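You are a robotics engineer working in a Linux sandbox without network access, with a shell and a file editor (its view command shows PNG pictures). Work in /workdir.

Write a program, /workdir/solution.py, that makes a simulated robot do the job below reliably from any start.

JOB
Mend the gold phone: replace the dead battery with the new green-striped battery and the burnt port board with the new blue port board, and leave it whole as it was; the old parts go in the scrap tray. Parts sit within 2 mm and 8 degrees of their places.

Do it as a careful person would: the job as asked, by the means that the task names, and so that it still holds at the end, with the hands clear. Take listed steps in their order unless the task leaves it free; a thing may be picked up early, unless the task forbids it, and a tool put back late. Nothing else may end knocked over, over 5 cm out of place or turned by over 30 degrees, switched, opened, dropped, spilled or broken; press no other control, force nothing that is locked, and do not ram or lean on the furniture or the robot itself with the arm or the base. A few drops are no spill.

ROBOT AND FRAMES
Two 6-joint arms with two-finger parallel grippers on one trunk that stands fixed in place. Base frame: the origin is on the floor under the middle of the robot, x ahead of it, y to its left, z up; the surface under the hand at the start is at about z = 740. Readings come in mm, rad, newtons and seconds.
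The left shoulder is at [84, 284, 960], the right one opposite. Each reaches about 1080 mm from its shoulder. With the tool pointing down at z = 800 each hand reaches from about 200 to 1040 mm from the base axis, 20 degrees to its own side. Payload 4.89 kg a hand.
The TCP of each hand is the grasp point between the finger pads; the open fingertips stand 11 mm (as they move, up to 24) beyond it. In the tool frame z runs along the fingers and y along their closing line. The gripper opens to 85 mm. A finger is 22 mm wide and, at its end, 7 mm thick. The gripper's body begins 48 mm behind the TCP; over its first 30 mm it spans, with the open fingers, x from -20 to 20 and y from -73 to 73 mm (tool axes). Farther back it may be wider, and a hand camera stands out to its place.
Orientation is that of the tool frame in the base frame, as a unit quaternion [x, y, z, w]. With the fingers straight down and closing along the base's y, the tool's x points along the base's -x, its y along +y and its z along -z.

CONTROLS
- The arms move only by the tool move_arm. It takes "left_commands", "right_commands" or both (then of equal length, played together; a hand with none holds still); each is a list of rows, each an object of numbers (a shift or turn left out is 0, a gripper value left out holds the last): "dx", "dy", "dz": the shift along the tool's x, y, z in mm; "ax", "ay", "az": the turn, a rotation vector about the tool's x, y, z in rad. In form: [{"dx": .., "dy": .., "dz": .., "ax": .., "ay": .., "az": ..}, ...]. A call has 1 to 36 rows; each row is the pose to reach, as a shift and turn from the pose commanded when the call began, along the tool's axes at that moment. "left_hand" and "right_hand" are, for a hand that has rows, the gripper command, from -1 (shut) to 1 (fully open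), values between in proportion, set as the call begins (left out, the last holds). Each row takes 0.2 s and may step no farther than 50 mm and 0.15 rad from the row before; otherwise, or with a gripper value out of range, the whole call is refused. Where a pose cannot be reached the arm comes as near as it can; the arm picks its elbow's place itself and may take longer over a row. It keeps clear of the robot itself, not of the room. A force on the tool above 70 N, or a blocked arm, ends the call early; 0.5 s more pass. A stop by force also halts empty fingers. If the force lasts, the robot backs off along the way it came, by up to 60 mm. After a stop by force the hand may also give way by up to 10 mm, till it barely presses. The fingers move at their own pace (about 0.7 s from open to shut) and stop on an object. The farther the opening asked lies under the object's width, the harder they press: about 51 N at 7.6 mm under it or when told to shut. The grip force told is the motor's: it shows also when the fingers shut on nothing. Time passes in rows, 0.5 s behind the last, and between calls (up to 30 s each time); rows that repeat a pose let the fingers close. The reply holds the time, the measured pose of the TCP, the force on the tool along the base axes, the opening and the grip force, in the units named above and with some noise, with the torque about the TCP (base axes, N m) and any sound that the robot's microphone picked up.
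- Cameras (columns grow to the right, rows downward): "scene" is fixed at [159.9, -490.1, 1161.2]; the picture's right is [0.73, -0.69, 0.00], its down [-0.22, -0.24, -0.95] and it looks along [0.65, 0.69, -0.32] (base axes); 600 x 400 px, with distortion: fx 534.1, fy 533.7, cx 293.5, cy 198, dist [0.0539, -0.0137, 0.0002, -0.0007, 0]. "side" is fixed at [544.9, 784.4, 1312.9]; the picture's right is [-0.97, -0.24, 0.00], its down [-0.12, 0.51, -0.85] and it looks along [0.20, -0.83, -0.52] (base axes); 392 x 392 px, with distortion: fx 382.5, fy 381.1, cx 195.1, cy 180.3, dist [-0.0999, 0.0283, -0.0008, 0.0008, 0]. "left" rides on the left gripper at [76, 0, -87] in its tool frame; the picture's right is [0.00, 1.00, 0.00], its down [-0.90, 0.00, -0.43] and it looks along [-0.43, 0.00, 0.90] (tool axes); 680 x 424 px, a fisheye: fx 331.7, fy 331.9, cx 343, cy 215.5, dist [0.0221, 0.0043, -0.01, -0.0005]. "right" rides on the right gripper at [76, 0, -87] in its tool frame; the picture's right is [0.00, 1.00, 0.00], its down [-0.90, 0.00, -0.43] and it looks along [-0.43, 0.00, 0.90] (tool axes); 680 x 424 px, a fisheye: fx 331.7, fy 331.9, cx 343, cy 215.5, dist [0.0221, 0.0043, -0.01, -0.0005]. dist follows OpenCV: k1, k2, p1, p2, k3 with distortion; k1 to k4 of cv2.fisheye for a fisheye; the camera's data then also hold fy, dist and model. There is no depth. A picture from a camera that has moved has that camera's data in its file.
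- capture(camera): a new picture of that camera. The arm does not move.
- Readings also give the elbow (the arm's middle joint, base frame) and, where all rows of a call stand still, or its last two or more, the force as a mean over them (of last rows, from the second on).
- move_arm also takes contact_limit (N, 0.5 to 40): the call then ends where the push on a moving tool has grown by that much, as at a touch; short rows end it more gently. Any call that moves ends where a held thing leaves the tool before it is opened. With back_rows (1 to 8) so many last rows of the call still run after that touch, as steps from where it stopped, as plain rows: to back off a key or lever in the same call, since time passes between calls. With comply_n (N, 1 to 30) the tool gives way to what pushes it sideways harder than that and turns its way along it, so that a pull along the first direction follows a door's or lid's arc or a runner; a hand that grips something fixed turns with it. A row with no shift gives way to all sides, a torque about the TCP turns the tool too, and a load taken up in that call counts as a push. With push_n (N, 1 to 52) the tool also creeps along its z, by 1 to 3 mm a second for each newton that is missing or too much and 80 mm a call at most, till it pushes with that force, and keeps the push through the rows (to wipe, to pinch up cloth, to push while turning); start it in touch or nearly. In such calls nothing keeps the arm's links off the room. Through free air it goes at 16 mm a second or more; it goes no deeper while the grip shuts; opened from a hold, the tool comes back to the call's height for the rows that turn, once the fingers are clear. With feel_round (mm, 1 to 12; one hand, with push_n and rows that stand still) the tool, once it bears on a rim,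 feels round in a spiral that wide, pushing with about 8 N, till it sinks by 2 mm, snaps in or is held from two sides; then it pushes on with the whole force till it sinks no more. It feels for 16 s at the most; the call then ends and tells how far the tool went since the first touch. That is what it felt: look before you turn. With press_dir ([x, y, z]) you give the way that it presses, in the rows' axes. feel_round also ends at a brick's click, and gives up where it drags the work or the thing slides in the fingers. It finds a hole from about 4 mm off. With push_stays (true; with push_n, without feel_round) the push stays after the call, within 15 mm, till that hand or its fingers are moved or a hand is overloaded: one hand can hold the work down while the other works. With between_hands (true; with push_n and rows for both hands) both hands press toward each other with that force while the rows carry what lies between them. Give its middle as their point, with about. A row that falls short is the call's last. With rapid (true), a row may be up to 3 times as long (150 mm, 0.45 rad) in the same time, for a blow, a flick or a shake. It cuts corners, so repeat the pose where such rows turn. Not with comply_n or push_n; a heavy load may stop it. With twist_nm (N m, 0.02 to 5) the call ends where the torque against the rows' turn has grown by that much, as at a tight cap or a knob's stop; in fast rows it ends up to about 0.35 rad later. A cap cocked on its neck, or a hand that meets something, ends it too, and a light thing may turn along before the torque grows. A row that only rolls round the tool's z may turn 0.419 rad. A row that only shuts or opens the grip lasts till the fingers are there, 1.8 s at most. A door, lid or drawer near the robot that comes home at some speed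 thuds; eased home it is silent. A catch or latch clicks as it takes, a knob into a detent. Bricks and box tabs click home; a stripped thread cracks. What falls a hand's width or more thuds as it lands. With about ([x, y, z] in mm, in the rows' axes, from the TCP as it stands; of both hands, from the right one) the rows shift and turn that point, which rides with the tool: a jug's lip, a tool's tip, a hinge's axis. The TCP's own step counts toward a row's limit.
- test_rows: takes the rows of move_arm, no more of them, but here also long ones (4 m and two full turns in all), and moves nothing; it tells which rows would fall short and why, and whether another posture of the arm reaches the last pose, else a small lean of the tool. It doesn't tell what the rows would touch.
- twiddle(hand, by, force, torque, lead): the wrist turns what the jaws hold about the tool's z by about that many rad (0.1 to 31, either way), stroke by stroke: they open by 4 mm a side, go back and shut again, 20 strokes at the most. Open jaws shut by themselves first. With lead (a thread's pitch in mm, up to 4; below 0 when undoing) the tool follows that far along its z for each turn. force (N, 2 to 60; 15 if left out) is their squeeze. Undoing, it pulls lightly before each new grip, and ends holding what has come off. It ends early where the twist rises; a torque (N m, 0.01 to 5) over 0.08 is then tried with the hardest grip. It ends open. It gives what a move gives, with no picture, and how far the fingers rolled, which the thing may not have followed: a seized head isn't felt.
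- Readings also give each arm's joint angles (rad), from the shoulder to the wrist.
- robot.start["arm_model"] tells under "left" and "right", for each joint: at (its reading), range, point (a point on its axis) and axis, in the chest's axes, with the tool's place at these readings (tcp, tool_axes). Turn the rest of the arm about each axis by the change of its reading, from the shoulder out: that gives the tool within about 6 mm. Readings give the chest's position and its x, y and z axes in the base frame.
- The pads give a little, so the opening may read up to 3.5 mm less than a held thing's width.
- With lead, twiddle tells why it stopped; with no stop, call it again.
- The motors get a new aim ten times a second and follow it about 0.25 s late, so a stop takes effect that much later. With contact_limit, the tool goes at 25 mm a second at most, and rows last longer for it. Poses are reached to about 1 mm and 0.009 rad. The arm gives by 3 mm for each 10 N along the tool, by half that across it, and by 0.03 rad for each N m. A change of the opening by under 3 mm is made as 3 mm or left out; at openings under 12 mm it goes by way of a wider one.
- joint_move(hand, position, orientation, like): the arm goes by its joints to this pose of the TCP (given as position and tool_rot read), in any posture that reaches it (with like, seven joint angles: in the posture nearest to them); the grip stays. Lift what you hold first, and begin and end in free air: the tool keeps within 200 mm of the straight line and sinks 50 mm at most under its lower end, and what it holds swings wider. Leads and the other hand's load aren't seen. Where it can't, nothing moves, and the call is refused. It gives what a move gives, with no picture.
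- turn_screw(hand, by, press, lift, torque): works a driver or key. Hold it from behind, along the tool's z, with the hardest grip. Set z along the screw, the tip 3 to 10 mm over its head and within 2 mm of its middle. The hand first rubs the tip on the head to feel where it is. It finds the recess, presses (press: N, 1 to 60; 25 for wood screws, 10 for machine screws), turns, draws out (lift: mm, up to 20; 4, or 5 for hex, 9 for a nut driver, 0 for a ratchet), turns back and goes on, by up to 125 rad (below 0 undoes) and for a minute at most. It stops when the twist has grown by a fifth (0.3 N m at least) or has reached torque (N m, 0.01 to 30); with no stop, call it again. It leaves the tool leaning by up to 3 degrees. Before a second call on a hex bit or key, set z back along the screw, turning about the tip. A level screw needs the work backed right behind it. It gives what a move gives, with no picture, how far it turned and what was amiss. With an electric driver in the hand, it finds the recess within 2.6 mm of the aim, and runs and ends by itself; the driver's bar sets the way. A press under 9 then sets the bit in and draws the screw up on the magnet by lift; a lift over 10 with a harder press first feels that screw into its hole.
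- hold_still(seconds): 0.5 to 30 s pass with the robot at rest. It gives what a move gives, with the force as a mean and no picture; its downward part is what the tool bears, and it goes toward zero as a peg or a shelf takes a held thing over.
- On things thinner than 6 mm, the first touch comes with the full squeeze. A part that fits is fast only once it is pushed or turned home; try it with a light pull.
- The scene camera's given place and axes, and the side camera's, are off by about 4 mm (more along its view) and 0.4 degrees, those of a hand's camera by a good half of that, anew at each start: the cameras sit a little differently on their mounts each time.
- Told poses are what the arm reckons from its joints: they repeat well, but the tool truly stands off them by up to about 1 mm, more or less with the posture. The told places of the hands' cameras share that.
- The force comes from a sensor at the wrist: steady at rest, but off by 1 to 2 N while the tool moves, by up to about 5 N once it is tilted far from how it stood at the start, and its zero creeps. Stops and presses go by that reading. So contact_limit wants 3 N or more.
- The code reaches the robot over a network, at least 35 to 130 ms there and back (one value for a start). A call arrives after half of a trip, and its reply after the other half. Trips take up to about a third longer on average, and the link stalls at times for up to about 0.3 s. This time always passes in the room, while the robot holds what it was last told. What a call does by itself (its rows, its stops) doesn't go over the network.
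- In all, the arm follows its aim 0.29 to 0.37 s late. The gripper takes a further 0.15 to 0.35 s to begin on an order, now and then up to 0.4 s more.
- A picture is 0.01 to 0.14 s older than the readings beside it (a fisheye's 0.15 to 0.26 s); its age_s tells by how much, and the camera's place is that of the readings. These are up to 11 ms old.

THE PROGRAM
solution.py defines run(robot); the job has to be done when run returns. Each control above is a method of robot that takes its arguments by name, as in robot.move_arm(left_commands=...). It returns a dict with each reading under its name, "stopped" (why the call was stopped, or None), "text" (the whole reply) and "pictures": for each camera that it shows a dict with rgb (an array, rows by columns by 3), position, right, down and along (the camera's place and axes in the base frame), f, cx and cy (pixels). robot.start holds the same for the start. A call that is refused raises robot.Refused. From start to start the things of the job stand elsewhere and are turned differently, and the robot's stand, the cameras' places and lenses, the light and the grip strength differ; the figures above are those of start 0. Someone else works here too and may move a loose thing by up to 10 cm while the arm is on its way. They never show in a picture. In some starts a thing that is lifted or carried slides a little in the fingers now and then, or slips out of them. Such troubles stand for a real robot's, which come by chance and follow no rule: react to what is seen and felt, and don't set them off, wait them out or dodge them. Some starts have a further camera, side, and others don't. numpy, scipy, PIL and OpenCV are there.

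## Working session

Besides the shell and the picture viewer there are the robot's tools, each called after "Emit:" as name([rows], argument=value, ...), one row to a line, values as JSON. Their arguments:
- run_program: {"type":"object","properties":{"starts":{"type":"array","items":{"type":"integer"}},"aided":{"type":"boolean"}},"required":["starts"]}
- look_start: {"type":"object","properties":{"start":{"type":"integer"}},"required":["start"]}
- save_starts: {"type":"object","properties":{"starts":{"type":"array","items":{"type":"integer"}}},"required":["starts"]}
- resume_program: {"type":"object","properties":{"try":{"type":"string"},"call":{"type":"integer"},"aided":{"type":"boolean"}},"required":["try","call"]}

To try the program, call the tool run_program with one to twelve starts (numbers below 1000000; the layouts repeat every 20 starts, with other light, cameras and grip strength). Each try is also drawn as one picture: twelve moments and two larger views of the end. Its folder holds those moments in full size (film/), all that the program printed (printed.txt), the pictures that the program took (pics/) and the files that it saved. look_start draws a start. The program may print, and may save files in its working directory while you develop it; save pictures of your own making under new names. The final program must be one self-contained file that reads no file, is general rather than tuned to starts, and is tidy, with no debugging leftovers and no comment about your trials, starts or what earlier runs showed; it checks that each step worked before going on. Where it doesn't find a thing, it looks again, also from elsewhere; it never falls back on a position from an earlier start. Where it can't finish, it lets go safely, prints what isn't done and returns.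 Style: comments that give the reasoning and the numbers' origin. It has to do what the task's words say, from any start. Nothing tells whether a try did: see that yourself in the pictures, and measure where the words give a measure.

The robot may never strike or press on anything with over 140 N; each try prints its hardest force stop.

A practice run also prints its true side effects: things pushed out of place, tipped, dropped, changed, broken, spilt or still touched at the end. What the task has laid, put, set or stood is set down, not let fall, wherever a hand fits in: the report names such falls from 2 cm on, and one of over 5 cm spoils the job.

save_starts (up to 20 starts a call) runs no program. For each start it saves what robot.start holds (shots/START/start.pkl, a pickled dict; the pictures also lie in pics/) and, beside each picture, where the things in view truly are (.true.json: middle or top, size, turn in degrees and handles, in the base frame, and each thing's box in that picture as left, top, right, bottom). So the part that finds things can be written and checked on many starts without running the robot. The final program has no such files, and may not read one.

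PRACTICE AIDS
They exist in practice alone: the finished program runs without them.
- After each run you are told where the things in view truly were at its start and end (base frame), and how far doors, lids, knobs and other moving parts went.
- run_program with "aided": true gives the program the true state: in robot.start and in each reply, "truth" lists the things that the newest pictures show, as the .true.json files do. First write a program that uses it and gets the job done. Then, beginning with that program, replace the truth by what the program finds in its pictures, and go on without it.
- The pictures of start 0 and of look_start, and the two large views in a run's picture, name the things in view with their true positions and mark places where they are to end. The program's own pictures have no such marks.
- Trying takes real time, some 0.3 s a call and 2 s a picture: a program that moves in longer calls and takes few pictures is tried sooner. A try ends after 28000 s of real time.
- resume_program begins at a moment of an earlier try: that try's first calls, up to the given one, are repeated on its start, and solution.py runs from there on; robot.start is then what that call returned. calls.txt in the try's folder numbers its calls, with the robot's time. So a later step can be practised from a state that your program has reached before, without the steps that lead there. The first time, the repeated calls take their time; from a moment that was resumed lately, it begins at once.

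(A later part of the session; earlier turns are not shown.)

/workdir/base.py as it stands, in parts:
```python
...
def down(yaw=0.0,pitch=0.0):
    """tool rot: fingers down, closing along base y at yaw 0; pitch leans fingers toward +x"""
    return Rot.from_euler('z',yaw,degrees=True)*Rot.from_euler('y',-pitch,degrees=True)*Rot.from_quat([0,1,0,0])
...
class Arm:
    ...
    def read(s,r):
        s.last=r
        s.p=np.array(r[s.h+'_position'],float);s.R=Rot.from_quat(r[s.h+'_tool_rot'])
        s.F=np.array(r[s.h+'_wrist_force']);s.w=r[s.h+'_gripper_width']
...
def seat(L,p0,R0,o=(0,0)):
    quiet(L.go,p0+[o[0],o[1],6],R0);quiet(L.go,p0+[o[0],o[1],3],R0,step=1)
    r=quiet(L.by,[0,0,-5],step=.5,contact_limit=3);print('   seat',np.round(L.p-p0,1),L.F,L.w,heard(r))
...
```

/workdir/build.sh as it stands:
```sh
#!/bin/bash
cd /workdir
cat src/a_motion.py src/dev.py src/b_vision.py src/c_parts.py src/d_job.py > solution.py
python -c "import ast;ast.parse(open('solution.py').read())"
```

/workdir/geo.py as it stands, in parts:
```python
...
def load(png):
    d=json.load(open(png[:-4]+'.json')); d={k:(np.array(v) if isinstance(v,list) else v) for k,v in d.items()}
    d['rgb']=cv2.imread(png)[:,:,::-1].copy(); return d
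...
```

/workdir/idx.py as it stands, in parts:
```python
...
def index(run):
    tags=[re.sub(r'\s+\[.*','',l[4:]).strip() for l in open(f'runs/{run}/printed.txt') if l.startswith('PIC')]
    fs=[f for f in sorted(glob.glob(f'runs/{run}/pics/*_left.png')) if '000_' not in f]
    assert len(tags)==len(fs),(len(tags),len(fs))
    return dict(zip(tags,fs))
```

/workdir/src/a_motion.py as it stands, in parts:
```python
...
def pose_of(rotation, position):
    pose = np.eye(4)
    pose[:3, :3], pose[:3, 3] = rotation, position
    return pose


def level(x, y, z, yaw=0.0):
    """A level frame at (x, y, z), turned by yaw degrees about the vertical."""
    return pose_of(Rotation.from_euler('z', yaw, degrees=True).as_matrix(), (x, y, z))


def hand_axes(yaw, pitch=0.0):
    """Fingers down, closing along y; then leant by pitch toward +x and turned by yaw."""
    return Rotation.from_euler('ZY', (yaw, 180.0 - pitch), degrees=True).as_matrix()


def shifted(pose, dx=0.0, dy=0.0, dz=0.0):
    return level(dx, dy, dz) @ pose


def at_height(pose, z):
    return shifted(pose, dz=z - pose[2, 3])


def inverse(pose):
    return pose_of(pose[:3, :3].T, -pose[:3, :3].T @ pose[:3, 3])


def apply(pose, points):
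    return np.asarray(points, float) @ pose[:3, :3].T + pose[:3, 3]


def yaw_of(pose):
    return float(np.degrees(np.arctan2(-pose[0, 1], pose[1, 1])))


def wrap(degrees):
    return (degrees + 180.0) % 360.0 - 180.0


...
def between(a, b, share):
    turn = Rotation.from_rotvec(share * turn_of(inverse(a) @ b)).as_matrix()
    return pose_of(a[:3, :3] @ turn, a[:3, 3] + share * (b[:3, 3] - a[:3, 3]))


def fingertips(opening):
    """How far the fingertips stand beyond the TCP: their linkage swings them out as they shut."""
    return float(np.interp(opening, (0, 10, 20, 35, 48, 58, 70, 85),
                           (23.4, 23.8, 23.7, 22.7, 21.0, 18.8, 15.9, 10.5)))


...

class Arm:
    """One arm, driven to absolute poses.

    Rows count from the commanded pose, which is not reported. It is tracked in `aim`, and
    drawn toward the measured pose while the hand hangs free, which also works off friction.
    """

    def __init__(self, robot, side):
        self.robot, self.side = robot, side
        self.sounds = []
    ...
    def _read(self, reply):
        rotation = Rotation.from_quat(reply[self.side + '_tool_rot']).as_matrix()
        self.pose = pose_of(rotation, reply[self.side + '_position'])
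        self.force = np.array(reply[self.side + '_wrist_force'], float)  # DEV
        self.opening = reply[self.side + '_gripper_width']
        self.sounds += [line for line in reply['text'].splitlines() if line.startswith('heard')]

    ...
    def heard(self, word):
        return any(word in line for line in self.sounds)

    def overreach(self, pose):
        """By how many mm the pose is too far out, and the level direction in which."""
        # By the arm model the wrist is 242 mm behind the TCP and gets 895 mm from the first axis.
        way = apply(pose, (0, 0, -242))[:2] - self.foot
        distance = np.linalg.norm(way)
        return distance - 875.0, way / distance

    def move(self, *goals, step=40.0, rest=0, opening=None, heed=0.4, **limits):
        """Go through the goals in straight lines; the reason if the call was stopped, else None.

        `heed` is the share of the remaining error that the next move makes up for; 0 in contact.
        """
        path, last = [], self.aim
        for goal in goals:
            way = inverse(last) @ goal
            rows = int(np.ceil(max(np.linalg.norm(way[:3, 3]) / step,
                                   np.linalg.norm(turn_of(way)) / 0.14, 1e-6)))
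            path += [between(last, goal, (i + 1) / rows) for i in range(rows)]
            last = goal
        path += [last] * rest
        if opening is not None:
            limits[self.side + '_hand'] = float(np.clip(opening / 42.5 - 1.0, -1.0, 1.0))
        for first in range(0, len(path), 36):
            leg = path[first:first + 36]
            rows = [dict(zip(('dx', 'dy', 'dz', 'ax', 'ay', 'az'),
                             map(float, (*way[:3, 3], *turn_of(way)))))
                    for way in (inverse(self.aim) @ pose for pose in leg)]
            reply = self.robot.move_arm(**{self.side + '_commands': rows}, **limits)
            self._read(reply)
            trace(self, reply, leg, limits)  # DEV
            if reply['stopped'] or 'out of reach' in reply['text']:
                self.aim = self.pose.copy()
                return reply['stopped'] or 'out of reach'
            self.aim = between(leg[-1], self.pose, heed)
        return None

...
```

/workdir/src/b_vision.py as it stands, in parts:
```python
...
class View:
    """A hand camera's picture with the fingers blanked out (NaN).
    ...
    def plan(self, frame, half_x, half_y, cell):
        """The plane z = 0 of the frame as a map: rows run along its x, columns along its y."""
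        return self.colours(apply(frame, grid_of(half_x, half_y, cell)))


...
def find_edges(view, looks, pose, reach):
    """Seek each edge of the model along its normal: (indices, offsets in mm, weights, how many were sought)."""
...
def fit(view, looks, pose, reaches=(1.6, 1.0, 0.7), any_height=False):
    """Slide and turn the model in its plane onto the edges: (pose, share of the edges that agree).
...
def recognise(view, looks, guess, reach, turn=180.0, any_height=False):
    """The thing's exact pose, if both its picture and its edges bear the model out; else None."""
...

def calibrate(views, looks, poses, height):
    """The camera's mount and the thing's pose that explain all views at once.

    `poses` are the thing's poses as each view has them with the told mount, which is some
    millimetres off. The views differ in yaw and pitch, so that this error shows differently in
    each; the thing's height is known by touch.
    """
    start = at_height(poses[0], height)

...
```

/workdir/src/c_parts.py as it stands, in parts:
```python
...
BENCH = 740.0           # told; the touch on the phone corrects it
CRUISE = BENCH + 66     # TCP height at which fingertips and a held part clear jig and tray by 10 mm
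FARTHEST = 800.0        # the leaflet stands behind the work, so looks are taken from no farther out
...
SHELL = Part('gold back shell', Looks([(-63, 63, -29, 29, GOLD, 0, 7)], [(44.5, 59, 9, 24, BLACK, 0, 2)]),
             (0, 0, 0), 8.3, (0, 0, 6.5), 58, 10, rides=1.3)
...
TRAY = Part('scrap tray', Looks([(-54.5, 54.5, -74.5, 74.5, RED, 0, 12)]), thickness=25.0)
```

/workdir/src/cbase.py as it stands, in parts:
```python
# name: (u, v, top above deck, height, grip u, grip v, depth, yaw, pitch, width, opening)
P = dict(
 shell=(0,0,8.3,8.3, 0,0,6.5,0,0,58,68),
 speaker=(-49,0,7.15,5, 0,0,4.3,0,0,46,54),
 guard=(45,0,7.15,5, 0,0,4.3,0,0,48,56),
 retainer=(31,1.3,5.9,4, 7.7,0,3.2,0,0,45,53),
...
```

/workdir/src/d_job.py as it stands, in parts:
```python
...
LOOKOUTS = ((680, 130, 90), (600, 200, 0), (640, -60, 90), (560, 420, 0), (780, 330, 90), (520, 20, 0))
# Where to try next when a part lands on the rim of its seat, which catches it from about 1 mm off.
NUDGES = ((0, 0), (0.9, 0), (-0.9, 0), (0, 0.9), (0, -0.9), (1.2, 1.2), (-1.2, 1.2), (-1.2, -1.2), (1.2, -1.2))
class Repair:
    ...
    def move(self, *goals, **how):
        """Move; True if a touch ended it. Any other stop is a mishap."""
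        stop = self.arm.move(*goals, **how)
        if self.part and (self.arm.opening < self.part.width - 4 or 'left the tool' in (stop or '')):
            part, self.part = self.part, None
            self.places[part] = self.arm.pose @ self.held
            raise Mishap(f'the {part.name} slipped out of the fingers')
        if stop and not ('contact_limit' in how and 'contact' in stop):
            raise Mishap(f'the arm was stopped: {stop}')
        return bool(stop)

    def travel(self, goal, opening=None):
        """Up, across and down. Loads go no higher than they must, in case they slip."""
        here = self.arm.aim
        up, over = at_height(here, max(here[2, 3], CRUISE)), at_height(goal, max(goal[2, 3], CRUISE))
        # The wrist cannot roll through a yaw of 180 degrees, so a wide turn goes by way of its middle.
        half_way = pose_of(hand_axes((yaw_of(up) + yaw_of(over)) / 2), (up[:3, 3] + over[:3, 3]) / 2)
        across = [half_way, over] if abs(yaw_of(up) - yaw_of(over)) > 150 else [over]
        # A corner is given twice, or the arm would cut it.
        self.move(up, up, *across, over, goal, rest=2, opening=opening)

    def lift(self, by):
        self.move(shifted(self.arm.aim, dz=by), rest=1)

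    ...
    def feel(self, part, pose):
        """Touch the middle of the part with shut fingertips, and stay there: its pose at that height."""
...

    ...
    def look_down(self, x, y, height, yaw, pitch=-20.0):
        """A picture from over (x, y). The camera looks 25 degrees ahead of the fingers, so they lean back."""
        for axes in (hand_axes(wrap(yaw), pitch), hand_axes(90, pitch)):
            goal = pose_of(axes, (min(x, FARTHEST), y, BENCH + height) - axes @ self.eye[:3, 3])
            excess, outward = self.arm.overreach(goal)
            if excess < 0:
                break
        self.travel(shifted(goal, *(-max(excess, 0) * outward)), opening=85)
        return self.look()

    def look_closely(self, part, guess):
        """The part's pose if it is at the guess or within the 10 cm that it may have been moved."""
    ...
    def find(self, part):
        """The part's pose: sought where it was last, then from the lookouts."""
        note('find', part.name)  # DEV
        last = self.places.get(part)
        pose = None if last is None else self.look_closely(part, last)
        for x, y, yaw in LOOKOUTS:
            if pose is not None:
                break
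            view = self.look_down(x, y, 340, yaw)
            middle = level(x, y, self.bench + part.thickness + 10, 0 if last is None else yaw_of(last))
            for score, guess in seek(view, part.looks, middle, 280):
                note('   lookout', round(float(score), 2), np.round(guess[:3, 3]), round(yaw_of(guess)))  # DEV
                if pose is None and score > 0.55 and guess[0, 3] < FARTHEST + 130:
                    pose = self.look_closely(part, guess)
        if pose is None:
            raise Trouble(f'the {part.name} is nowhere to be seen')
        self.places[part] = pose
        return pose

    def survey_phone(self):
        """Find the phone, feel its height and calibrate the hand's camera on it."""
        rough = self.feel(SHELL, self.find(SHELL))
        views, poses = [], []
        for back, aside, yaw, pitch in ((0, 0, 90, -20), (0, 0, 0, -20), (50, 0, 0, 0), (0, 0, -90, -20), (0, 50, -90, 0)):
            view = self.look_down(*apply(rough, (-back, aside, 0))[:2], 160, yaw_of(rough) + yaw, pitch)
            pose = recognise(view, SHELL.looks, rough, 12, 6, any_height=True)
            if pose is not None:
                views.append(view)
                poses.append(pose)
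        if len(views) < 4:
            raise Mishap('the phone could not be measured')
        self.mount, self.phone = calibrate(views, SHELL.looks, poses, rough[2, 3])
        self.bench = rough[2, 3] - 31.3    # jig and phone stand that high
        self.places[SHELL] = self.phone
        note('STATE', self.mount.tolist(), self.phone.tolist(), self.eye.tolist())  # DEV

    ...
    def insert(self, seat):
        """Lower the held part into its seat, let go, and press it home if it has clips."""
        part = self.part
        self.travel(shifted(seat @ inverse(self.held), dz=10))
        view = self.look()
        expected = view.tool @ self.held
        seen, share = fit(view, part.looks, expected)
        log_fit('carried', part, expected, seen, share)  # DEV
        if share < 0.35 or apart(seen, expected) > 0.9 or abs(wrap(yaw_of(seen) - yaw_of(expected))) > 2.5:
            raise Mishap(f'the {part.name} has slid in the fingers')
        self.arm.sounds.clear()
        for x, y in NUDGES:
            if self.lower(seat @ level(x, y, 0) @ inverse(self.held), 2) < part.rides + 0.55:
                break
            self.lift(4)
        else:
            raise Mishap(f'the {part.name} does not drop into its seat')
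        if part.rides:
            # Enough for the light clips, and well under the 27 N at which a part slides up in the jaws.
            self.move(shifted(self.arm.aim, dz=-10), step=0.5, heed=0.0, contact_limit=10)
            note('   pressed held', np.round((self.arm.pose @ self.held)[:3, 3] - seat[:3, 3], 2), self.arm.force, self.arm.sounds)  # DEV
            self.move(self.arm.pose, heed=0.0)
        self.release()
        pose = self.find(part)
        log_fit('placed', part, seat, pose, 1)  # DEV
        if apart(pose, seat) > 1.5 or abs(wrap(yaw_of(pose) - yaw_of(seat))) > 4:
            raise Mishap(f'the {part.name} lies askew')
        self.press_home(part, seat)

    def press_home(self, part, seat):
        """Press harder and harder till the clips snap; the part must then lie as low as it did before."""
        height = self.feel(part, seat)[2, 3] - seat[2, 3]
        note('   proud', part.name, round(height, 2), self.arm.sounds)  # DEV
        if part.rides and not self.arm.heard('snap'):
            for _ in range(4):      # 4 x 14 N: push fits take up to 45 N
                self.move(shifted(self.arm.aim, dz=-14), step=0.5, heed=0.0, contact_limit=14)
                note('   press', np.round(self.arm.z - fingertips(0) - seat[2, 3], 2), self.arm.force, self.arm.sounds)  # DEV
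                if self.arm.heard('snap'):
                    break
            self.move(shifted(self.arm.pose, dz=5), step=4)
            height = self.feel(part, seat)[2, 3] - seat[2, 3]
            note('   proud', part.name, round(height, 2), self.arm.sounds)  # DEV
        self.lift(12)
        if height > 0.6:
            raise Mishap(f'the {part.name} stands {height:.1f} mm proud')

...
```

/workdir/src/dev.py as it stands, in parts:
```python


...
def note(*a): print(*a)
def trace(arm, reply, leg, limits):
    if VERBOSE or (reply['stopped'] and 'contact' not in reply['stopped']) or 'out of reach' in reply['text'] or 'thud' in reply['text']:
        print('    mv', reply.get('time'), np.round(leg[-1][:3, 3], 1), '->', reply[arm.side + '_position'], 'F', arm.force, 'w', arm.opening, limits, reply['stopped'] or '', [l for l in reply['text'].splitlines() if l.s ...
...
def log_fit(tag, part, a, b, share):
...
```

```bash
cd /workdir; grep -rh ">> stopped\|stopped" runs/*/printed.txt | sed 's/row [0-9]*/row N/; s/[0-9.]\+ mm/X mm/g' | grep -o "stopped.*\|the force on.*" | cut -c1-330 | sort | uniq -c | sort -rn | head -20; grep -n "stopped" src/cbase.py base.py | head
```

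```text
     11 stopped in row N (left hand): the force on the tool changed by as much as was asked; the commanded pose now lies on the row's line, as far along as the tool got
      5 stopped in row N (left hand): the force on the tool changed by as much as was asked; the commanded pose now li
      4 stopped in row N (left hand): the held thing left the tool; the commanded pose is now the measured one
      2 stopped in row N (left hand): the force on the tool changed by as much as was asked; the commanded pose now l
      1 stopped', 'text', 'taken', 'truth', 'pictures'])
      1 stopped in row N (left hand): the force on the tool changed by as much as was asked; the commanded pose now lies on the row's line, as far along as the tool got t 53.3
      1 stopped in row N (left hand): the force on the tool changed by as much as was asked; the commanded pose now lies on the row's line, as far along as the tool got t 47.9
      1 stopped in row N (left hand): the force on the tool changed by as much as was asked; the commanded pose now lies on the row's line, as far along as the tool got t 42.5
      1 stopped in row N (left hand): the force on the tool changed by as much as was asked; the commanded pose now lies on the row's line, as far along as the tool got t 37.2
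      1 stopped in row N (left hand): the force on the tool changed by as much as was asked; the commanded pose now lies on the row's line, as far along as the tool got t 31.7
      1 stopped in row N (left hand): the force on the tool changed by as much as was asked; the commanded pose now lies on the row's line, as far along as the tool got t 25.8
      1 stopped in row N (left hand): the force on the tool changed by as much as was asked; the commanded pose now lies on the row's line, as far along as the tool got t 19.2
      1 stopped in row N (left hand): the force on the tool changed by as much as was asked; the commanded pose now lies on the row's line, as far along as the tool got t 12.2
base.py:29:        print(s.h[0],tag,'->',r[s.h+'_position'],'F',r[s.h+'_wrist_force'],'T',r[s.h+'_torque'],'w',r[s.h+'_gripper_width'],r[s.h+'_gripper_force'],'stop',bool(r['stopped']),'t',r['time'])
```

```bash
cd /workdir; grep -l "changed by as much" runs/*/printed.txt; grep -h -B1 "changed by as much" runs/*/printed.txt | cut -c1-200 | head -50; grep -n "contact_limit\|push_n" src/exp.py src/cbase.py runs/02[01]*/solution.py runs/019*/solution.py | cut -c1-220
```

```text
runs/005_start0/printed.txt
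runs/006_start0/printed.txt
runs/007_start0/printed.txt
runs/008_start0/printed.txt
runs/009_start0/printed.txt
runs/010_start0/printed.txt
runs/011_start0/printed.txt
runs/012_start0/printed.txt
   truth {'name': 'drip tray', 'centre': [807.0, -427.0, 749.0], 'size': [220.0, 85.0, 18.0], 'yaw': -90.0, 'tilt': 0, 'foot_top_z': [740.0, 758.0]}
l by [0, 0, -25] -> [600.2, 199.9, 750.4] F [-0.3, 0.1, 1.3] T [0.02, -0.03, 0.01] w 85.2 0.1 stop stopped in row 25 (left hand): the force on the tool changed by as much as was asked; the commanded p
   >> stopped in row 25 (left hand): the force on the tool changed by as much as was asked; the commanded pose now lies on the row's line, as far along as the tool got
--
l go [600. 200. 770.] -> [600.0, 199.7, 769.9] F [-0.4, -0.2, -0.7] T [0.02, -0.05, -0.02] w 70.3 0.1 stop None t 15.1
l by [0, 0, -25] -> [600.5, 199.7, 755.8] F [-0.4, -0.3, 0.6] T [0.06, -0.06, 0.02] w 70.3 0.1 stop stopped in row 17 (left hand): the force on the tool changed by as much as was asked; the commanded 
   >> stopped in row 17 (left hand): the force on the tool changed by as much as was asked; the commanded pose now lies on the row's line, as far along as the tool got
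--
l go [600. 200. 770.] -> [599.5, 200.6, 770.0] F [-0.2, -0.3, -0.5] T [0.04, -0.03, -0.01] w 58.3 0.0 stop None t 22.3
l by [0, 0, -25] -> [599.7, 200.5, 758.8] F [-0.2, -0.5, 0.5] T [0.05, -0.01, 0.01] w 58.3 0.0 stop stopped in row 14 (left hand): the force on the tool changed by as much as was asked; the commanded 
   >> stopped in row 14 (left hand): the force on the tool changed by as much as was asked; the commanded pose now lies on the row's line, as far along as the tool got
--
l go [600. 200. 770.] -> [599.2, 200.3, 769.9] F [0.1, -0.3, -0.8] T [0.04, 0.01, -0.01] w 48.4 0.0 stop None t 28.6
l by [0, 0, -25] -> [599.7, 199.6, 761.0] F [-0.1, -0.2, 0.9] T [0.02, 0.01, 0.01] w 48.4 0.0 stop stopped in row 12 (left hand): the force on the tool changed by as much as was asked; the commanded p
   >> stopped in row 12 (left hand): the force on the tool changed by as much as was asked; the commanded pose now lies on the row's line, as far along as the tool got
--
l go [600. 200. 770.] -> [599.9, 200.2, 769.8] F [0.1, -0.3, -0.6] T [0.03, 0.02, 0.0] w 35.2 0.0 stop None t 34.5
l by [0, 0, -25] -> [600.1, 200.1, 762.7] F [0.1, -0.3, 0.3] T [0.03, 0.02, 0.02] w 35.2 0.1 stop stopped in row 10 (left hand): the force on the tool changed by as much as was asked; the commanded po
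   >> stopped in row 10 (left hand): the force on the tool changed by as much as was asked; the commanded pose now lies on the row's line, as far along as the tool got
--
l go [600. 200. 770.] -> [599.6, 200.1, 769.7] F [0.3, -0.5, -0.4] T [0.08, 0.03, 0.0] w 20.4 0.1 stop None t 40.0
l by [0, 0, -25] -> [599.4, 200.2, 763.7] F [-0.2, -0.6, 0.5] T [0.09, -0.04, 0.02] w 20.4 0.1 stop stopped in row 9 (left hand): the force on the tool changed by as much as was asked; the commanded p
   >> stopped in row 9 (left hand): the force on the tool changed by as much as was asked; the commanded pose now lies on the row's line, as far along as the tool got
--
l go [600. 200. 770.] -> [600.3, 199.6, 769.7] F [-0.1, -0.1, -0.5] T [0.02, -0.01, 0.0] w 10.3 0.1 stop None t 45.3
l by [0, 0, -25] -> [600.8, 199.8, 763.8] F [0.0, 0.1, 0.4] T [-0.01, -0.01, 0.02] w 10.3 0.0 stop stopped in row 9 (left hand): the force on the tool changed by as much as was asked; the commanded po
   >> stopped in row 9 (left hand): the force on the tool changed by as much as was asked; the commanded pose now lies on the row's line, as far along as the tool got
--
l go [600. 200. 770.] -> [599.3, 200.1, 769.8] F [-0.1, -0.1, -0.8] T [0.02, -0.01, -0.01] w 0.0 36.2 stop None t 50.8
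l by [0, 0, -25] -> [599.7, 200.0, 763.4] F [-0.1, 0.0, 0.2] T [-0.01, 0.0, 0.01] w 0.0 36.9 stop stopped in row 9 (left hand): the force on the tool changed by as much as was asked; the commanded pos
   >> stopped in row 9 (left hand): the force on the tool changed by as much as was asked; the commanded pose now lies on the row's line, as far along as the tool got
--
l by [0, 0, -10] -> [759.5, 420.2, 773.6] F [-0.5, -0.2, 0.7] T [0.01, -0.04, 0.02] w 58.0 44.8 stop True t 81.8
   >> stopped in row 8 (left hand): the force on the tool changed by as much as was asked; the commanded pose now lies on the row's line, as far along as the tool got
--
l by [0, 0, -10] -> [819.4, 330.2, 772.4] F [-0.2, -0.2, 1.0] T [0.03, -0.03, 0.03] w 48.0 49.4 stop True t 157.7
   >> stopped in row 8 (left hand): the force on the tool changed by as much as was asked; the commanded pose now lies on the row's line, as far along as the tool got
--
l by [0, 0, -10] -> [679.5, 329.7, 772.7] F [0.1, -0.2, 0.5] T [0.02, -0.01, 0.02] w 46.0 49.9 stop True t 180.0
   >> stopped in row 8 (left hand): the force on the tool changed by as much as was asked; the commanded pose now lies on the row's line, as far along as the tool got
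--
l by [0, 0, -10] -> [599.8, 300.2, 762.6] F [-0.4, 0.0, 0.8] T [0.0, -0.04, 0.02] w 36.8 0.1 stop True t 242.3
   >> stopped in row 7 (left hand): the force on the tool changed by as much as was asked; the commanded pose now li
--
l by [0, 0, -10] -> [600.3, 299.3, 762.4] F [0.2, -0.1, 0.7] T [-0.01, 0.02, 0.01] w 44.9 50.2 stop True t 240.0
   >> stopped in row 9 (left hand): the force on the tool changed by as much as was asked; the commanded pose now li
--
l by [0, 0, -6] -> [733.3, 159.2, 791.1] F [-0.5, 0.0, 1.0] T [-0.01, -0.03, 0.02] w 18.0 0.0 stop True t 292.6
   >> stopped in row 13 (left hand): the force on the tool changed by as much as was asked; the commanded pose now l
--
src/exp.py:4:    s=L.move(shifted(g,dz=-14),step=.5,contact_limit=lim)
src/exp.py:13:            L.move(shifted(g,dz=7));L.move(g);s=L.move(shifted(g,dz=-8),step=.5,contact_limit=lim);o.append((bool(s),round(L.z-830,1)))
src/exp.py:25:        L.move(g,step=.5,contact_limit=3)
runs/020_start0/solution.py:81:    L.by([0,0,-10],step=1,contact_limit=3)
runs/020_start0/solution.py:109:        r=quiet(L.by,[0,0,-5],step=.5,contact_limit=3)
runs/020_start0/solution.py:122:    quiet(L.by,[0,0,-10],step=.5,contact_limit=3)
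runs/020_start0/solution.py:135:    quiet(L.by,[0,0,-8],step=.5,contact_limit=3)
runs/020_start0/solution.py:157:    r=quiet(L.by,[0,0,-5],step=.5,contact_limit=3);print('   seat',np.round(L.p-p0,1),L.F,L.w,heard(r))
runs/020_start0/solution.py:168:    quiet(L.by,[0,0,-10],step=.5,contact_limit=3);print('poke',x,y,w,'tip',round(L.p[2]-tip(w),2))
runs/020_start0/solution.py:173:    quiet(L.by,[0,0,-6],step=.5,contact_limit=3);print('   after tip',round(L.p[2]-tip(w),2))
runs/020_start0/solution.py:208:        r=quiet(L.by,[0,0,-8],step=.5,contact_limit=3);print('   seat',o,np.round(L.p-p1,1),L.F,L.w,heard(r))
runs/021_start0/solution.py:81:    L.by([0,0,-10],step=1,contact_limit=3)
runs/021_start0/solution.py:109:        r=quiet(L.by,[0,0,-5],step=.5,contact_limit=3)
runs/021_start0/solution.py:122:    quiet(L.by,[0,0,-10],step=.5,contact_limit=3)
runs/021_start0/solution.py:135:    quiet(L.by,[0,0,-8],step=.5,contact_limit=3)
runs/021_start0/solution.py:157:    r=quiet(L.by,[0,0,-5],step=.5,contact_limit=3);print('   seat',np.round(L.p-p0,1),L.F,L.w,heard(r))
runs/021_start0/solution.py:168:    quiet(L.by,[0,0,-10],step=.5,contact_limit=3);print('poke',x,y,w,'tip',round(L.p[2]-tip(w),2))
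runs/021_start0/solution.py:173:    quiet(L.by,[0,0,-6],step=.5,contact_limit=3);print('   after tip',round(L.p[2]-tip(w),2))
runs/021_start0/solution.py:191:    quiet(L.go,[560,400,830]);quiet(L.go,[560,400,p0[2]-20]);quiet(L.by,[0,0,-6],step=.5,contact_limit=3);quiet(L.grip,56);quiet(L.go,[560,400,830])
runs/019_start0/solution.py:81:    L.by([0,0,-10],step=1,contact_limit=3)
runs/019_start0/solution.py:109:        r=quiet(L.by,[0,0,-5],step=.5,contact_limit=3)
runs/019_start0/solution.py:122:    quiet(L.by,[0,0,-10],step=.5,contact_limit=3)
runs/019_start0/solution.py:135:    quiet(L.by,[0,0,-8],step=.5,contact_limit=3)
runs/019_start0/solution.py:157:    r=quiet(L.by,[0,0,-5],step=.5,contact_limit=3);print('   seat',np.round(L.p-p0,1),L.F,L.w,heard(r))
runs/019_start0/solution.py:168:    quiet(L.by,[0,0,-10],step=.5,contact_limit=3);print('poke',x,y,w,'tip',round(L.p[2]-tip(w),2))
runs/019_start0/solution.py:173:    quiet(L.by,[0,0,-6],step=.5,contact_limit=3);print('   after tip',round(L.p[2]-tip(w),2))
```

```bash
cd /workdir; python - <<'EOF'
s=open('src/a_motion.py').read()
s=s.replace("float)  # DEV","float)")
s=s.replace('''            if reply['stopped'] or 'out of reach' in reply['text']:
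''','''            if TOUCH in (reply['stopped'] or ''):
                # The commanded pose stays on its line, as far along as the tool got.
                line = leg[-1][:3, 3] - self.aim[:3, 3]
                share = (self.pose[:3, 3] - self.aim[:3, 3]) @ line / max(line @ line, 1e-9)
                self.aim = between(self.aim, leg[-1], np.clip(share, 0.0, 1.0))
                return TOUCH
            if reply['stopped'] or 'out of reach' in reply['text']:
''')
s=s.replace('''class Arm:
''','''TOUCH = 'changed by as much as was asked'    # how a reply words a stop by contact_limit


class Arm:
''')
open('src/a_motion.py','w').write(s)
s=open('src/d_job.py').read()
s=s.replace("if stop and not ('contact_limit' in how and 'contact' in stop):","if stop and stop != TOUCH:")
s=s.replace("            self.move(self.arm.pose, heed=0.0)\n","")
a=s.index("            for _ in range(4):      # 4 x 14 N");b=s.index("            height = self.feel(part, seat)[2, 3] - seat[2, 3]\n            note")
s=s[:a]+'''            touch, slack = self.arm.aim, self.arm.force[2]
            # The arm is a spring of about 2 N a mm, and push fits take up to 45 N.
            for depth in range(6, 34, 3):
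                self.move(shifted(touch, dz=-depth), step=1.5, heed=0.0)
                note('   press', np.round(self.arm.z - fingertips(0) - seat[2, 3], 2), self.arm.force, self.arm.sounds)  # DEV
                if self.arm.heard('snap') or self.arm.force[2] - slack > 52:
                    break
            self.move(shifted(touch, dz=5), step=6)
'''+s[b:]
open('src/d_job.py','w').write(s)
s=open('src/dev.py').read()
s=s.replace("'contact' not in","'as was asked' not in")
open('src/dev.py','w').write(s)
EOF
./build.sh; wc solution.py
```

```text
  842  5277 42338 solution.py
```

Emit:
run_program(starts=[0])

```text
start 0: the program crashed; ended at 98 s after 36 calls; force stops 0; side effects: none; picture: runs/024_start0/film.png
truly, at the start (base frame, mm): green-striped battery middle [670.0, 27.0, 755.0], turned -100.0 degrees; blue port board middle [650.0, -64.0, 755.0], turned -100.0 degrees; phone mid frame middle [739.0, 147.0, 765.0], turned -90.0 degrees; gold back shell middle [739.0, 147.0, 767.0], turned -90.0 degrees; scrap top [825.0, -62.0, 744.0], turned -112.0 degrees; rubber press pad middle [677.0, -382.0, 757.0], turned -90.0 degrees; ribbed rest middle [759.0, 347.0, 745.0], turned -90.0 degrees; new display middle [572.0, -382.0, 753.0], turned 180.0 degrees; display rest middle [622.0, -382.0, 746.0], turned -90.0 degrees; spares rest middle [658.0, -19.0, 746.0], turned -100.0 degrees; yellow sim card middle [681.0, 575.0, 753.0], turned -90.0 degrees; coin motor middle [754.0, 567.0, 755.0], turned -90.0 degrees; scrap tray middle [825.0, -62.0, 752.0], turned -112.0 degrees; white torch module middle [754.0, 619.0, 755.0], turned -90.0 degrees; steel board shield middle [831.0, 575.0, 755.0], turned -90.0 degrees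; ringer speaker middle [681.0, 647.0, 755.0], turned -90.0 degrees
truly, at the end (base frame, mm): green-striped battery middle [670.0, 27.0, 755.0], turned -100.0 degrees; blue port board middle [650.0, -64.0, 755.0], turned -100.0 degrees; phone mid frame middle [739.0, 147.0, 765.0], turned -90.0 degrees; gold back shell middle [739.0, 147.0, 767.0], turned -90.0 degrees; scrap top [825.0, -62.0, 744.0], turned -112.0 degrees; scrap tray middle [825.0, -62.0, 752.0], turned -112.0 degrees; spares rest middle [658.0, -19.0, 746.0], turned -100.0 degrees; leaflet middle [1032.0, 147.0, 873.0], turned -90.0 degrees; new display middle [572.0, -382.0, 753.0], turned 180.0 degrees; red frame middle [637.0, -617.0, 756.0], turned 180.0 degrees; display rest middle [622.0, -382.0, 746.0], turned -90.0 degrees; rubber press pad middle [677.0, -382.0, 757.0], turned -90.0 degrees; ribbed rest middle [759.0, 347.0, 745.0], turned -90.0 degrees; drip tray middle [807.0, -427.0, 749.0], turned -90.0 degrees
95715], [-0.02073243033322824, 0.9997803353924232, 0.003073645244898877, -1.1687492841734057], [0.0008308782533723797, -0.0030570752269310462, 0.999994981953602, -2.6465254798205935], [0.0, 0.0, 0.0, 1.0]] [[0.9998436233605511, -0.017684140500605905, 0.0, 739.897865798998], [0.01768414050060591, 0.9998436233605512, 0.0, 147.03704008777603], [0.0, 0.0, 1.0000000000000002, 771.4], [0.0, 0.0, 0.0, 1.0]] [[-0.0005286181986957318, -0.9025537833861677, -0.43057680924326974, 74.80000000000018], [0.9999998186094743, -0.0006014110746705159, 3.295053913784505e-05, 0.5511941952231609], [-0.0002886932953386338, -0.43057671372246137, 0.9025539375883012, -87.20290238839061], [0.0, 0.0, 0.0, 1.0]]
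find green-striped battery
PIC 8 84.8 [680.4 170.8 972. ]
   lookout 0.92 [670.  25. 755.] -9
PIC 9 84.8 [709.8  17.9 797.3]
   recognise 0.93 0.77 [666.8  28.  756.1] -8.6
find blue port board
PIC 10 84.8 [681.  171.1 972. ]
   lookout 0.65 [654. -68. 755.] -17
PIC 11 84.8 [ 641.4 -106.6  797.1]
   recognise 0.77 0.92 [650.9 -63.5 758.1] -8.7
   lookout 0.58 [677.  39. 755.] 77
   lookout 0.51 [702. 383. 755.] -180
find scrap tray
PIC 12 84.8 [680.7 170.3 973. ]
   lookout 0.6 [827. -17. 775.] 82
PIC 13 84.8 [805.9  23.1 872.8]
   recognise 0.27 0.02 [828.1 -26.  774.6] 77.7
   recognise 0.58 0.92 [826.9 -61.5 766.8] 158.5
    mv 97.5 [762.6 -46.1 872.5] -> [766.8, -39.5, 872.7] F [-0.2  0.   0.6] w 84.8 {'left_hand': 1.0}  []
Traceback (most recent call last):
  File "solution.py", line 831, in run
    job.find(thing)
    ~~~~~~~~^^^^^^^
  File "solution.py", line 624, in find
    pose = self.look_closely(part, guess)
  File "solution.py", line 597, in look_closely
    view = self.look_down(*guess[:2, 3], max(165, 2.6 * looks.radius), yaw_of(guess) + part.turn)
  File "solution.py", line 590, in look_down
    self.travel(shifted(goal, *(-max(excess, 0) * outward)), opening=85)
    ~~~~~~~~~~~^^^^^^^^^^^^^^^^^^^^^^^^^^^^^^^^^^^^^^^^^^^^^^^^^^^^^^^^^
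  File "solution.py", line 550, in travel
    self.move(up, up, *across, over, goal, rest=2, opening=opening)
    ~~~~~~~~~^^^^^^^^^^^^^^^^^^^^^^^^^^^^^^^^^^^^^^^^^^^^^^^^^^^^^^
  File "solution.py", line 539, in move
    raise Mishap(f'the arm was stopped: {stop}')
<run_path>.Mishap: the arm was stopped: out of reach
```

```bash
cd /workdir; cut -c1-220 runs/024_start0/printed.txt | head -24; cat > vt.py <<'EOF'
import sys;sys.path.insert(0,'/workdir')
import json,os,glob,re,ast
for f in ('a_motion','dev','b_vision','c_parts'): exec(open(f'/workdir/src/{f}.py').read())
PARTS={p.name:p for p in list(globals().values()) if isinstance(p,Part)}
def loadpic(png):
    d=json.load(open(png[:-4]+'.json')); d={k:(np.array(v) if isinstance(v,list) else v) for k,v in d.items()}
    d['rgb']=cv2.imread(png)[:,:,::-1].copy(); return d
class Run:
    def __init__(s,name):
        s.name=name;s.lines=open(f'/workdir/runs/{name}/printed.txt').read().splitlines()
        fs=sorted(glob.glob(f'/workdir/runs/{name}/pics/*_left.png'),key=lambda f:int(os.path.basename(f).split('_')[0]))
        s.files=[f for f in fs if '/000_' not in f]   # index 0 is the eye capture
        s.open={int(l.split()[1]):float(l.split()[2]) for l in s.lines if l.startswith('PIC')}
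        st=[l for l in s.lines if l.startswith('STATE')]
        if st: s.mount,s.phone,s.eye=(np.array(a) for a in ast.literal_eval(st[-1][6:].replace(']] [[',']],[[')))
    def view(s,n,mount=None): return View(loadpic(s.files[n]),s.eye,s.mount if mount is None else mount,s.open[n])
    def fits(s):
        n=0
        for l in s.lines:
            if l.startswith('PIC'): n=int(l.split()[1])
            if l.startswith('   FIT'):
                a=[x.strip() for x in l.split('|')];yield n,a[0][4:],PARTS[a[1]],level(*ast.literal_eval(a[3][3:])),a[2]
def show(view,frame,hx,hy,cell,looks=None,pose=None,grid=True,reach=.7,gamma=1):
    im=np.clip(np.nan_to_num(view.plan(frame,hx,hy,cell)),0,255);im=(255*(im/255)**gamma).astype(np.uint8)[::-1,::-1,::-1].copy()
    H,W=im.shape[:2]
    def px(x,y): return (int(round((W-1)/2-y/cell)),int(round((H-1)/2-x/cell)))
    if grid:
        for g in range(-int(hx//5)*5,int(hx)+1,5):
            u,v=px(g,hy);cv2.line(im,(0,v),(6,v),(0,255,255),1);cv2.putText(im,str(g),(8,v+4),0,.35,(0,255,255),1)
        for g in range(-int(hy//5)*5,int(hy)+1,5):
            u,v=px(hx,g);cv2.line(im,(u,0),(u,6),(0,255,255),1)
            if g%10==0: cv2.putText(im,str(g),(u-8,18),0,.35,(0,255,255),1)
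    if looks is not None:
        idx,off,w,n=find_edges(view,looks,pose,reach);o=dict(zip(idx,off))
        P=apply(pose,looks.points);C=view.camera[:3,3]
        P=apply(inverse(frame),P);C=apply(inverse(frame),C);P=C+(P-C)*(C[2]/(C[2]-P[:,2]))[:,None]
        for i,p in enumerate(P):
            cv2.circle(im,px(p[0],p[1]),1,(255,0,255) if i not in o else (0,255,0) if abs(o[i])<.4 else (0,0,255),-1)
    return im
def tile(ims,cols,out='/workdir/tmp/m.png'):
    rows=[]
    for k in range(0,len(ims),cols):
        r=ims[k:k+cols];h=max(i.shape[0] for i in r);rows.append(np.hstack([cv2.copyMakeBorder(i,0,h-i.shape[0],0,2,0) for i in r]))
    w=max(r.shape[1] for r in rows);cv2.imwrite(out,np.vstack([cv2.copyMakeBorder(r,0,2,0,w-r.shape[1],0) for r in rows]))
EOF
cat > n1.py <<'EOF'
from vt import *
R=Run('024_start0')
V=[R.view(n,np.eye(4)) for n in range(3,8)]
P=[recognise(v,SHELL.looks,level(739,147,771.4),12,6,True) for v in V]
m,p=calibrate(V,SHELL.looks,P,771.4)
for v in V: q,sh=fit(v,SHELL.looks,p);log_fit('',SHELL,p,q,sh)
tile([show(v,p,70,35,.2,SHELL.looks,p) for v in V],5)
EOF
python n1.py
```

```text
find gold back shell
PIC 1 85.2 [679.8 170.7 972.3]
   lookout 0.9 [742. 147. 758.] 0
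PIC 2 85.2 [782.3 146.4 813. ]
   recognise 0.61 1.0 [741.  148.  768.8] -0.2
   lookout 0.53 [841. -21. 758.] -21
   lookout 0.49 [679.  -6. 758.] -76
   lower [0.27 0.04 2.63] [0.23 0.23 0.06] [ 0.2 -0.3  0.8]
PIC 3 84.8 [742.  188.1 792.3]
   recognise 0.83 0.98 [738.7 148.1 769.1] -0.2
PIC 4 84.8 [780.7 147.4 792.5]
   recognise 0.82 1.0 [740.9 148.1 768.9] -0.0
PIC 5 84.8 [765.9 147.6 813. ]
   recognise 0.85 0.98 [741.6 148.1 769.1] -0.2
PIC 6 84.8 [740.5 107.3 792.7]
   recognise 0.69 0.79 [739.4 145.5 772.2] -0.1
PIC 7 84.8 [740.3 122.9 813.4]
   recognise 0.69 1.0 [741.3 145.2 769.2] -0.3
calibrate [-0.72 -1.17 -2.65 -0.31 -0.08 -2.07  1.21 -1.08  1.19] 0.21499285053416878
STATE [[0.999784714813047, 0.020734880121923455, -0.0007673151396611227, -0.7202257077295715], [-0.02073243033322824, 0.9997803353924232, 0.003073645244898877, -1.1687492841734057], [0.0008308782533723797, -0.00305707522
find green-striped battery
PIC 8 84.8 [680.4 170.8 972. ]
   lookout 0.92 [670.  25. 755.] -9
PIC 9 84.8 [709.8  17.9 797.3]
   recognise 0.83 0.71 [737.3 147.6 772.3] 0.1
   recognise 0.82 0.68 [739.1 147.3 772.5] 0.1
   recognise 0.85 0.98 [741.6 148.1 769.1] -0.2
   recognise 0.69 0.78 [739.4 145.5 772.2] -0.1
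   recognise 0.69 1.0 [741.3 145.2 769.2] -0.3
calibrate [-0.76 -1.19 -2.61 -0.31 -0.07 -1.73  2.58 -0.6   0.68] 0.21358841670970732
   FIT  | gold back shell | [-0.06  0.03  0.  ] 0.06 0.98 | at [739.88, 147.05, 771.4, 0.82]
   FIT  | gold back shell | [ 0.07 -0.07  0.  ] 0.15 1.0 | at [739.88, 147.05, 771.4, 0.82]
   FIT  | gold back shell | [-0.02 -0.07  0.  ] -0.11 0.99 | at [739.88, 147.05, 771.4, 0.82]
   FIT  | gold back shell | [0.02 0.1  0.  ] -0.06 1.0 | at [739.88, 147.05, 771.4, 0.82]
   FIT  | gold back shell | [ 0.17 -0.03  0.  ] -0.03 1.0 | at [739.88, 147.05, 771.4, 0.82]
```

View /workdir/tmp/m.png

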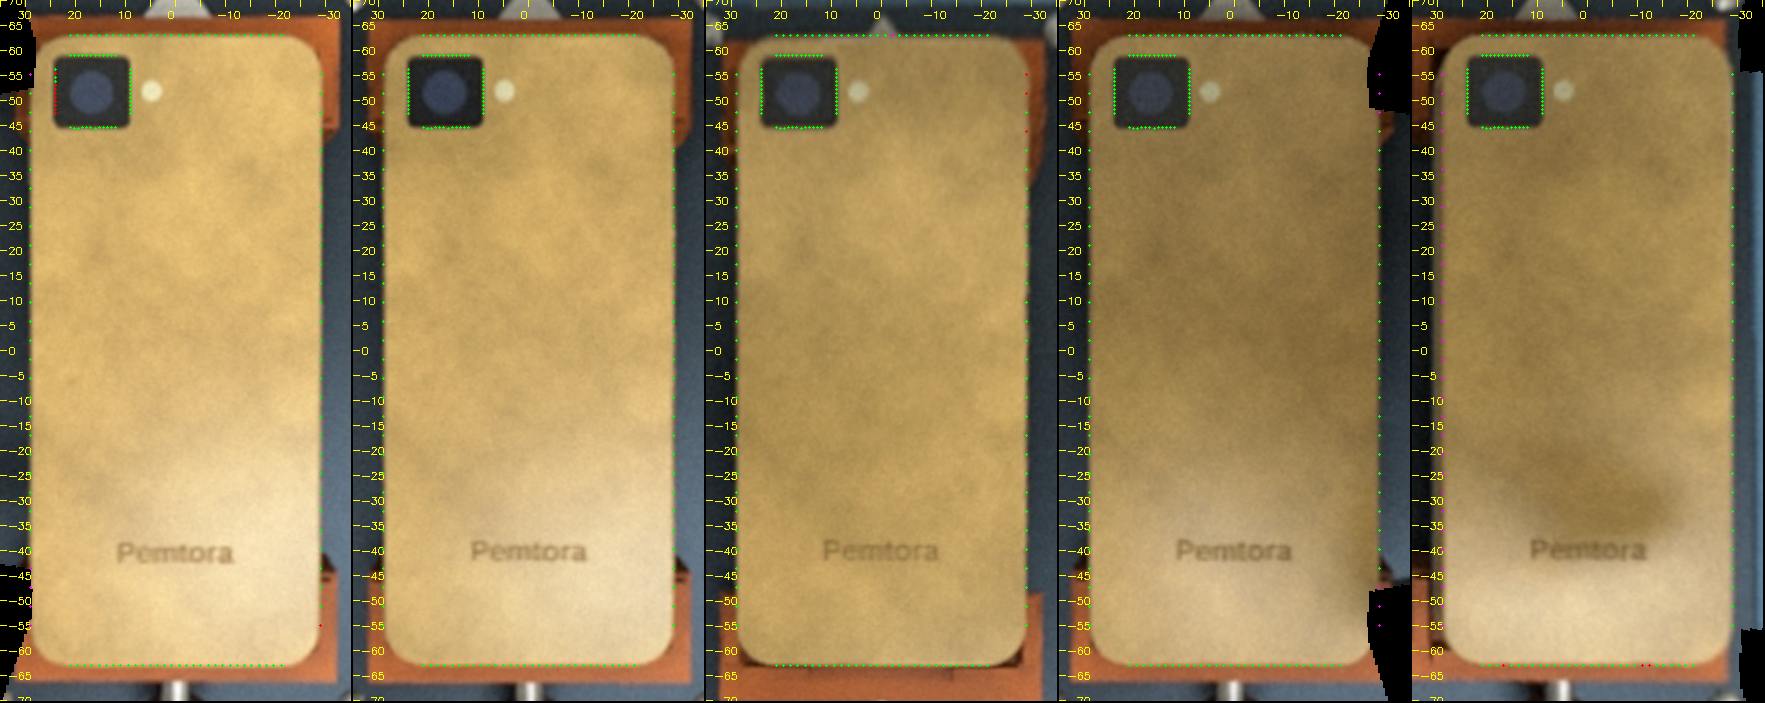

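```bash
cd /workdir; python - <<'EOF'
s=open('src/b_vision.py').read()
a=s.index('def calibrate(')
s=s[:a]+'''def edge_pixels(view, looks, pose):
    """The model's edges as found in the picture: (model points, pixels, unit normals there, weights)."""
    pose = fit(view, looks, pose)[0]
    index, offset, weight, _ = find_edges(view, looks, pose, 0.7)
    points, normals = looks.points[index], looks.normals[index]
    found = points + offset[:, None] * normals
    pixels = view.pixels(apply(pose, found))
    along = view.pixels(apply(pose, found + 0.1 * np.cross(normals, (0, 0, 1)))) - pixels
    across = along[:, ::-1] * (-1, 1) / np.linalg.norm(along, axis=1, keepdims=True)
    return points, pixels, across, weight / (1 + (offset / 0.25) ** 2)


def calibrate(views, looks, poses, height):
    """The camera's mount and the thing's pose that explain all views at once.

    `poses` are the thing's poses as each view has them with the told mount, which is some
    millimetres off. The views differ in place, yaw and pitch, so that this error shows
    differently in each; the thing's height is known by touch.
    """
    start = at_height(poses[0], height)

    def model(x):
        return pose_of(Rotation.from_rotvec(x[3:6]).as_matrix(), x[:3]), start @ level(x[6], x[7], 0.0, x[8])

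    def misses(x, edges):
        mount, pose = model(x)
        # The mount's stated scatter is about 3 mm and 0.005 rad. The edges of one view share
        # the error of the arm's pose, so each counts as good to 3 pixels only.
        terms = [x[:3] / 3, x[3:6] / 0.005]
        for view, (points, pixels, across, weight) in zip(views, edges):
            miss = view.pixels(apply(pose, points), view.told @ mount) - pixels
            terms.append(weight * (miss * across).sum(axis=1) / 3)
        return np.concatenate(terms)

    x = np.zeros(9)
    for _ in range(3):
        edges = [edge_pixels(view, looks, pose) for view, pose in zip(views, poses)]
        x = least_squares(misses, x, x_scale='jac', args=(edges,)).x
        mount, pose = model(x)
        for view in views:
            view.camera = view.told @ mount
        poses = [pose] * len(views)
    note('calibrate', np.round(x * (1, 1, 1, 100, 100, 100, 1, 1, 1), 2), 3 * np.median(np.abs(misses(x, edges))))  # DEV
    return mount, pose
'''
open('src/b_vision.py','w').write(s)

s=open('src/d_job.py').read()
a=s.index('    def travel(');b=s.index('    def lift(')
s=s[:a]+'''    def within_reach(self, pose):
        excess, outward = self.arm.overreach(pose)
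        return shifted(pose, *(-max(excess, 0.0) * outward))

    def travel(self, goal, opening=None):
        """Up, across and down. Loads go no higher than they must, in case they slip."""
        here = self.arm.aim
        up, over = at_height(here, max(here[2, 3], CRUISE)), at_height(goal, max(goal[2, 3], CRUISE))
        # The hand turns by way of yaw 0, since the wrist cannot roll through 180 degrees.
        yaws = yaw_of(up), yaw_of(over)
        leans = [level(0, 0, 0, -yaw) @ pose for yaw, pose in zip(yaws, (up, over))]
        rows = np.ceil(max(np.linalg.norm(over[:3, 3] - up[:3, 3]) / 38, abs(yaws[1] - yaws[0]) / 7))
        across = []
        for share in np.arange(1, rows) / max(rows, 1):
            axes = (level(0, 0, 0, np.interp(share, (0, 1), yaws)) @ between(*leans, share))[:3, :3]
            across.append(self.within_reach(pose_of(axes, between(up, over, share)[:3, 3])))
        # A corner is given twice, or the arm would cut it.
        self.move(up, up, *across, over, over, goal, step=48, rest=2, opening=opening)

'''+s[b:]
s=s.replace('''        for axes in (hand_axes(wrap(yaw), pitch), hand_axes(90, pitch)):
            goal = pose_of(axes, (min(x, FARTHEST), y, BENCH + height) - axes @ self.eye[:3, 3])
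            excess, outward = self.arm.overreach(goal)
            if excess < 0:
                break
        self.travel(shifted(goal, *(-max(excess, 0) * outward)), opening=85)
''','''        # At a yaw of 90 that lean brings the wrist toward its shoulder, for things far to the right.
        for axes in (hand_axes(np.clip(wrap(yaw), -125, 100), pitch), hand_axes(90, pitch)):
            goal = pose_of(axes, (min(x, FARTHEST), y, BENCH + height) - axes @ self.eye[:3, 3])
            if self.arm.overreach(goal)[0] < 0:
                break
        self.travel(self.within_reach(goal), opening=85)
''')
s=s.replace("max(165, 2.6 * looks.radius), yaw_of(guess)","340 if part is TRAY else 165, yaw_of(guess)")
s=s.replace("((0, 0, 90, -20), (0, 0, 0, -20), (50, 0, 0, 0), (0, 0, -90, -20), (0, 50, -90, 0))","SURVEY")
s=s.replace("if len(views) < 4:","if len(views) < len(SURVEY) - 1:")
s=s.replace("# Where to try next","""# The views of the phone that calibrate the camera: (back, aside, the hand's yaw and pitch).
SURVEY = ((0, 0, 90, -20), (0, 0, 0, -20), (10, -80, 0, -20), (10, 80, 0, -20), (60, 0, 0, 0),
          (0, 60, -90, 0), (0, 0, -90, -20))
# Where to try next""")
s=s.replace('''        part = self.part
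        # The tray's floor''','''        part = self.part
        if abs(yaw_of(tray)) > 90:
            tray = tray @ level(0, 0, 0, 180)
        # The tray's floor''')
s=s.replace('''                if pose is None and score > 0.55 and guess[0, 3] < FARTHEST + 130:
                    pose = self.look_closely(part, guess)
''','''                if pose is None and score > 0.5 and guess[0, 3] < FARTHEST + 130:
                    pose = self.look_closely(part, guess)
''')
open('src/d_job.py','w').write(s)
EOF
./build.sh; python n1.py | tail -6
```

```text
calibrate [-0.95 -1.08 -2.26 -0.23 -0.08 -0.07  2.47 -0.62 -0.25] 0.15787062248031464
   FIT  | gold back shell | [-0.01  0.09  0.  ] 0.01 0.99 | at [739.77, 147.02, 771.4, -0.11]
   FIT  | gold back shell | [ 0.12 -0.07  0.  ] 0.12 0.99 | at [739.77, 147.02, 771.4, -0.11]
   FIT  | gold back shell | [ 0.22 -0.05  0.  ] -0.07 0.82 | at [739.77, 147.02, 771.4, -0.11]
   FIT  | gold back shell | [-0.04  0.06  0.  ] -0.06 0.87 | at [739.77, 147.02, 771.4, -0.11]
   FIT  | gold back shell | [0.19 0.08 0.  ] -0.19 0.81 | at [739.77, 147.02, 771.4, -0.11]
```

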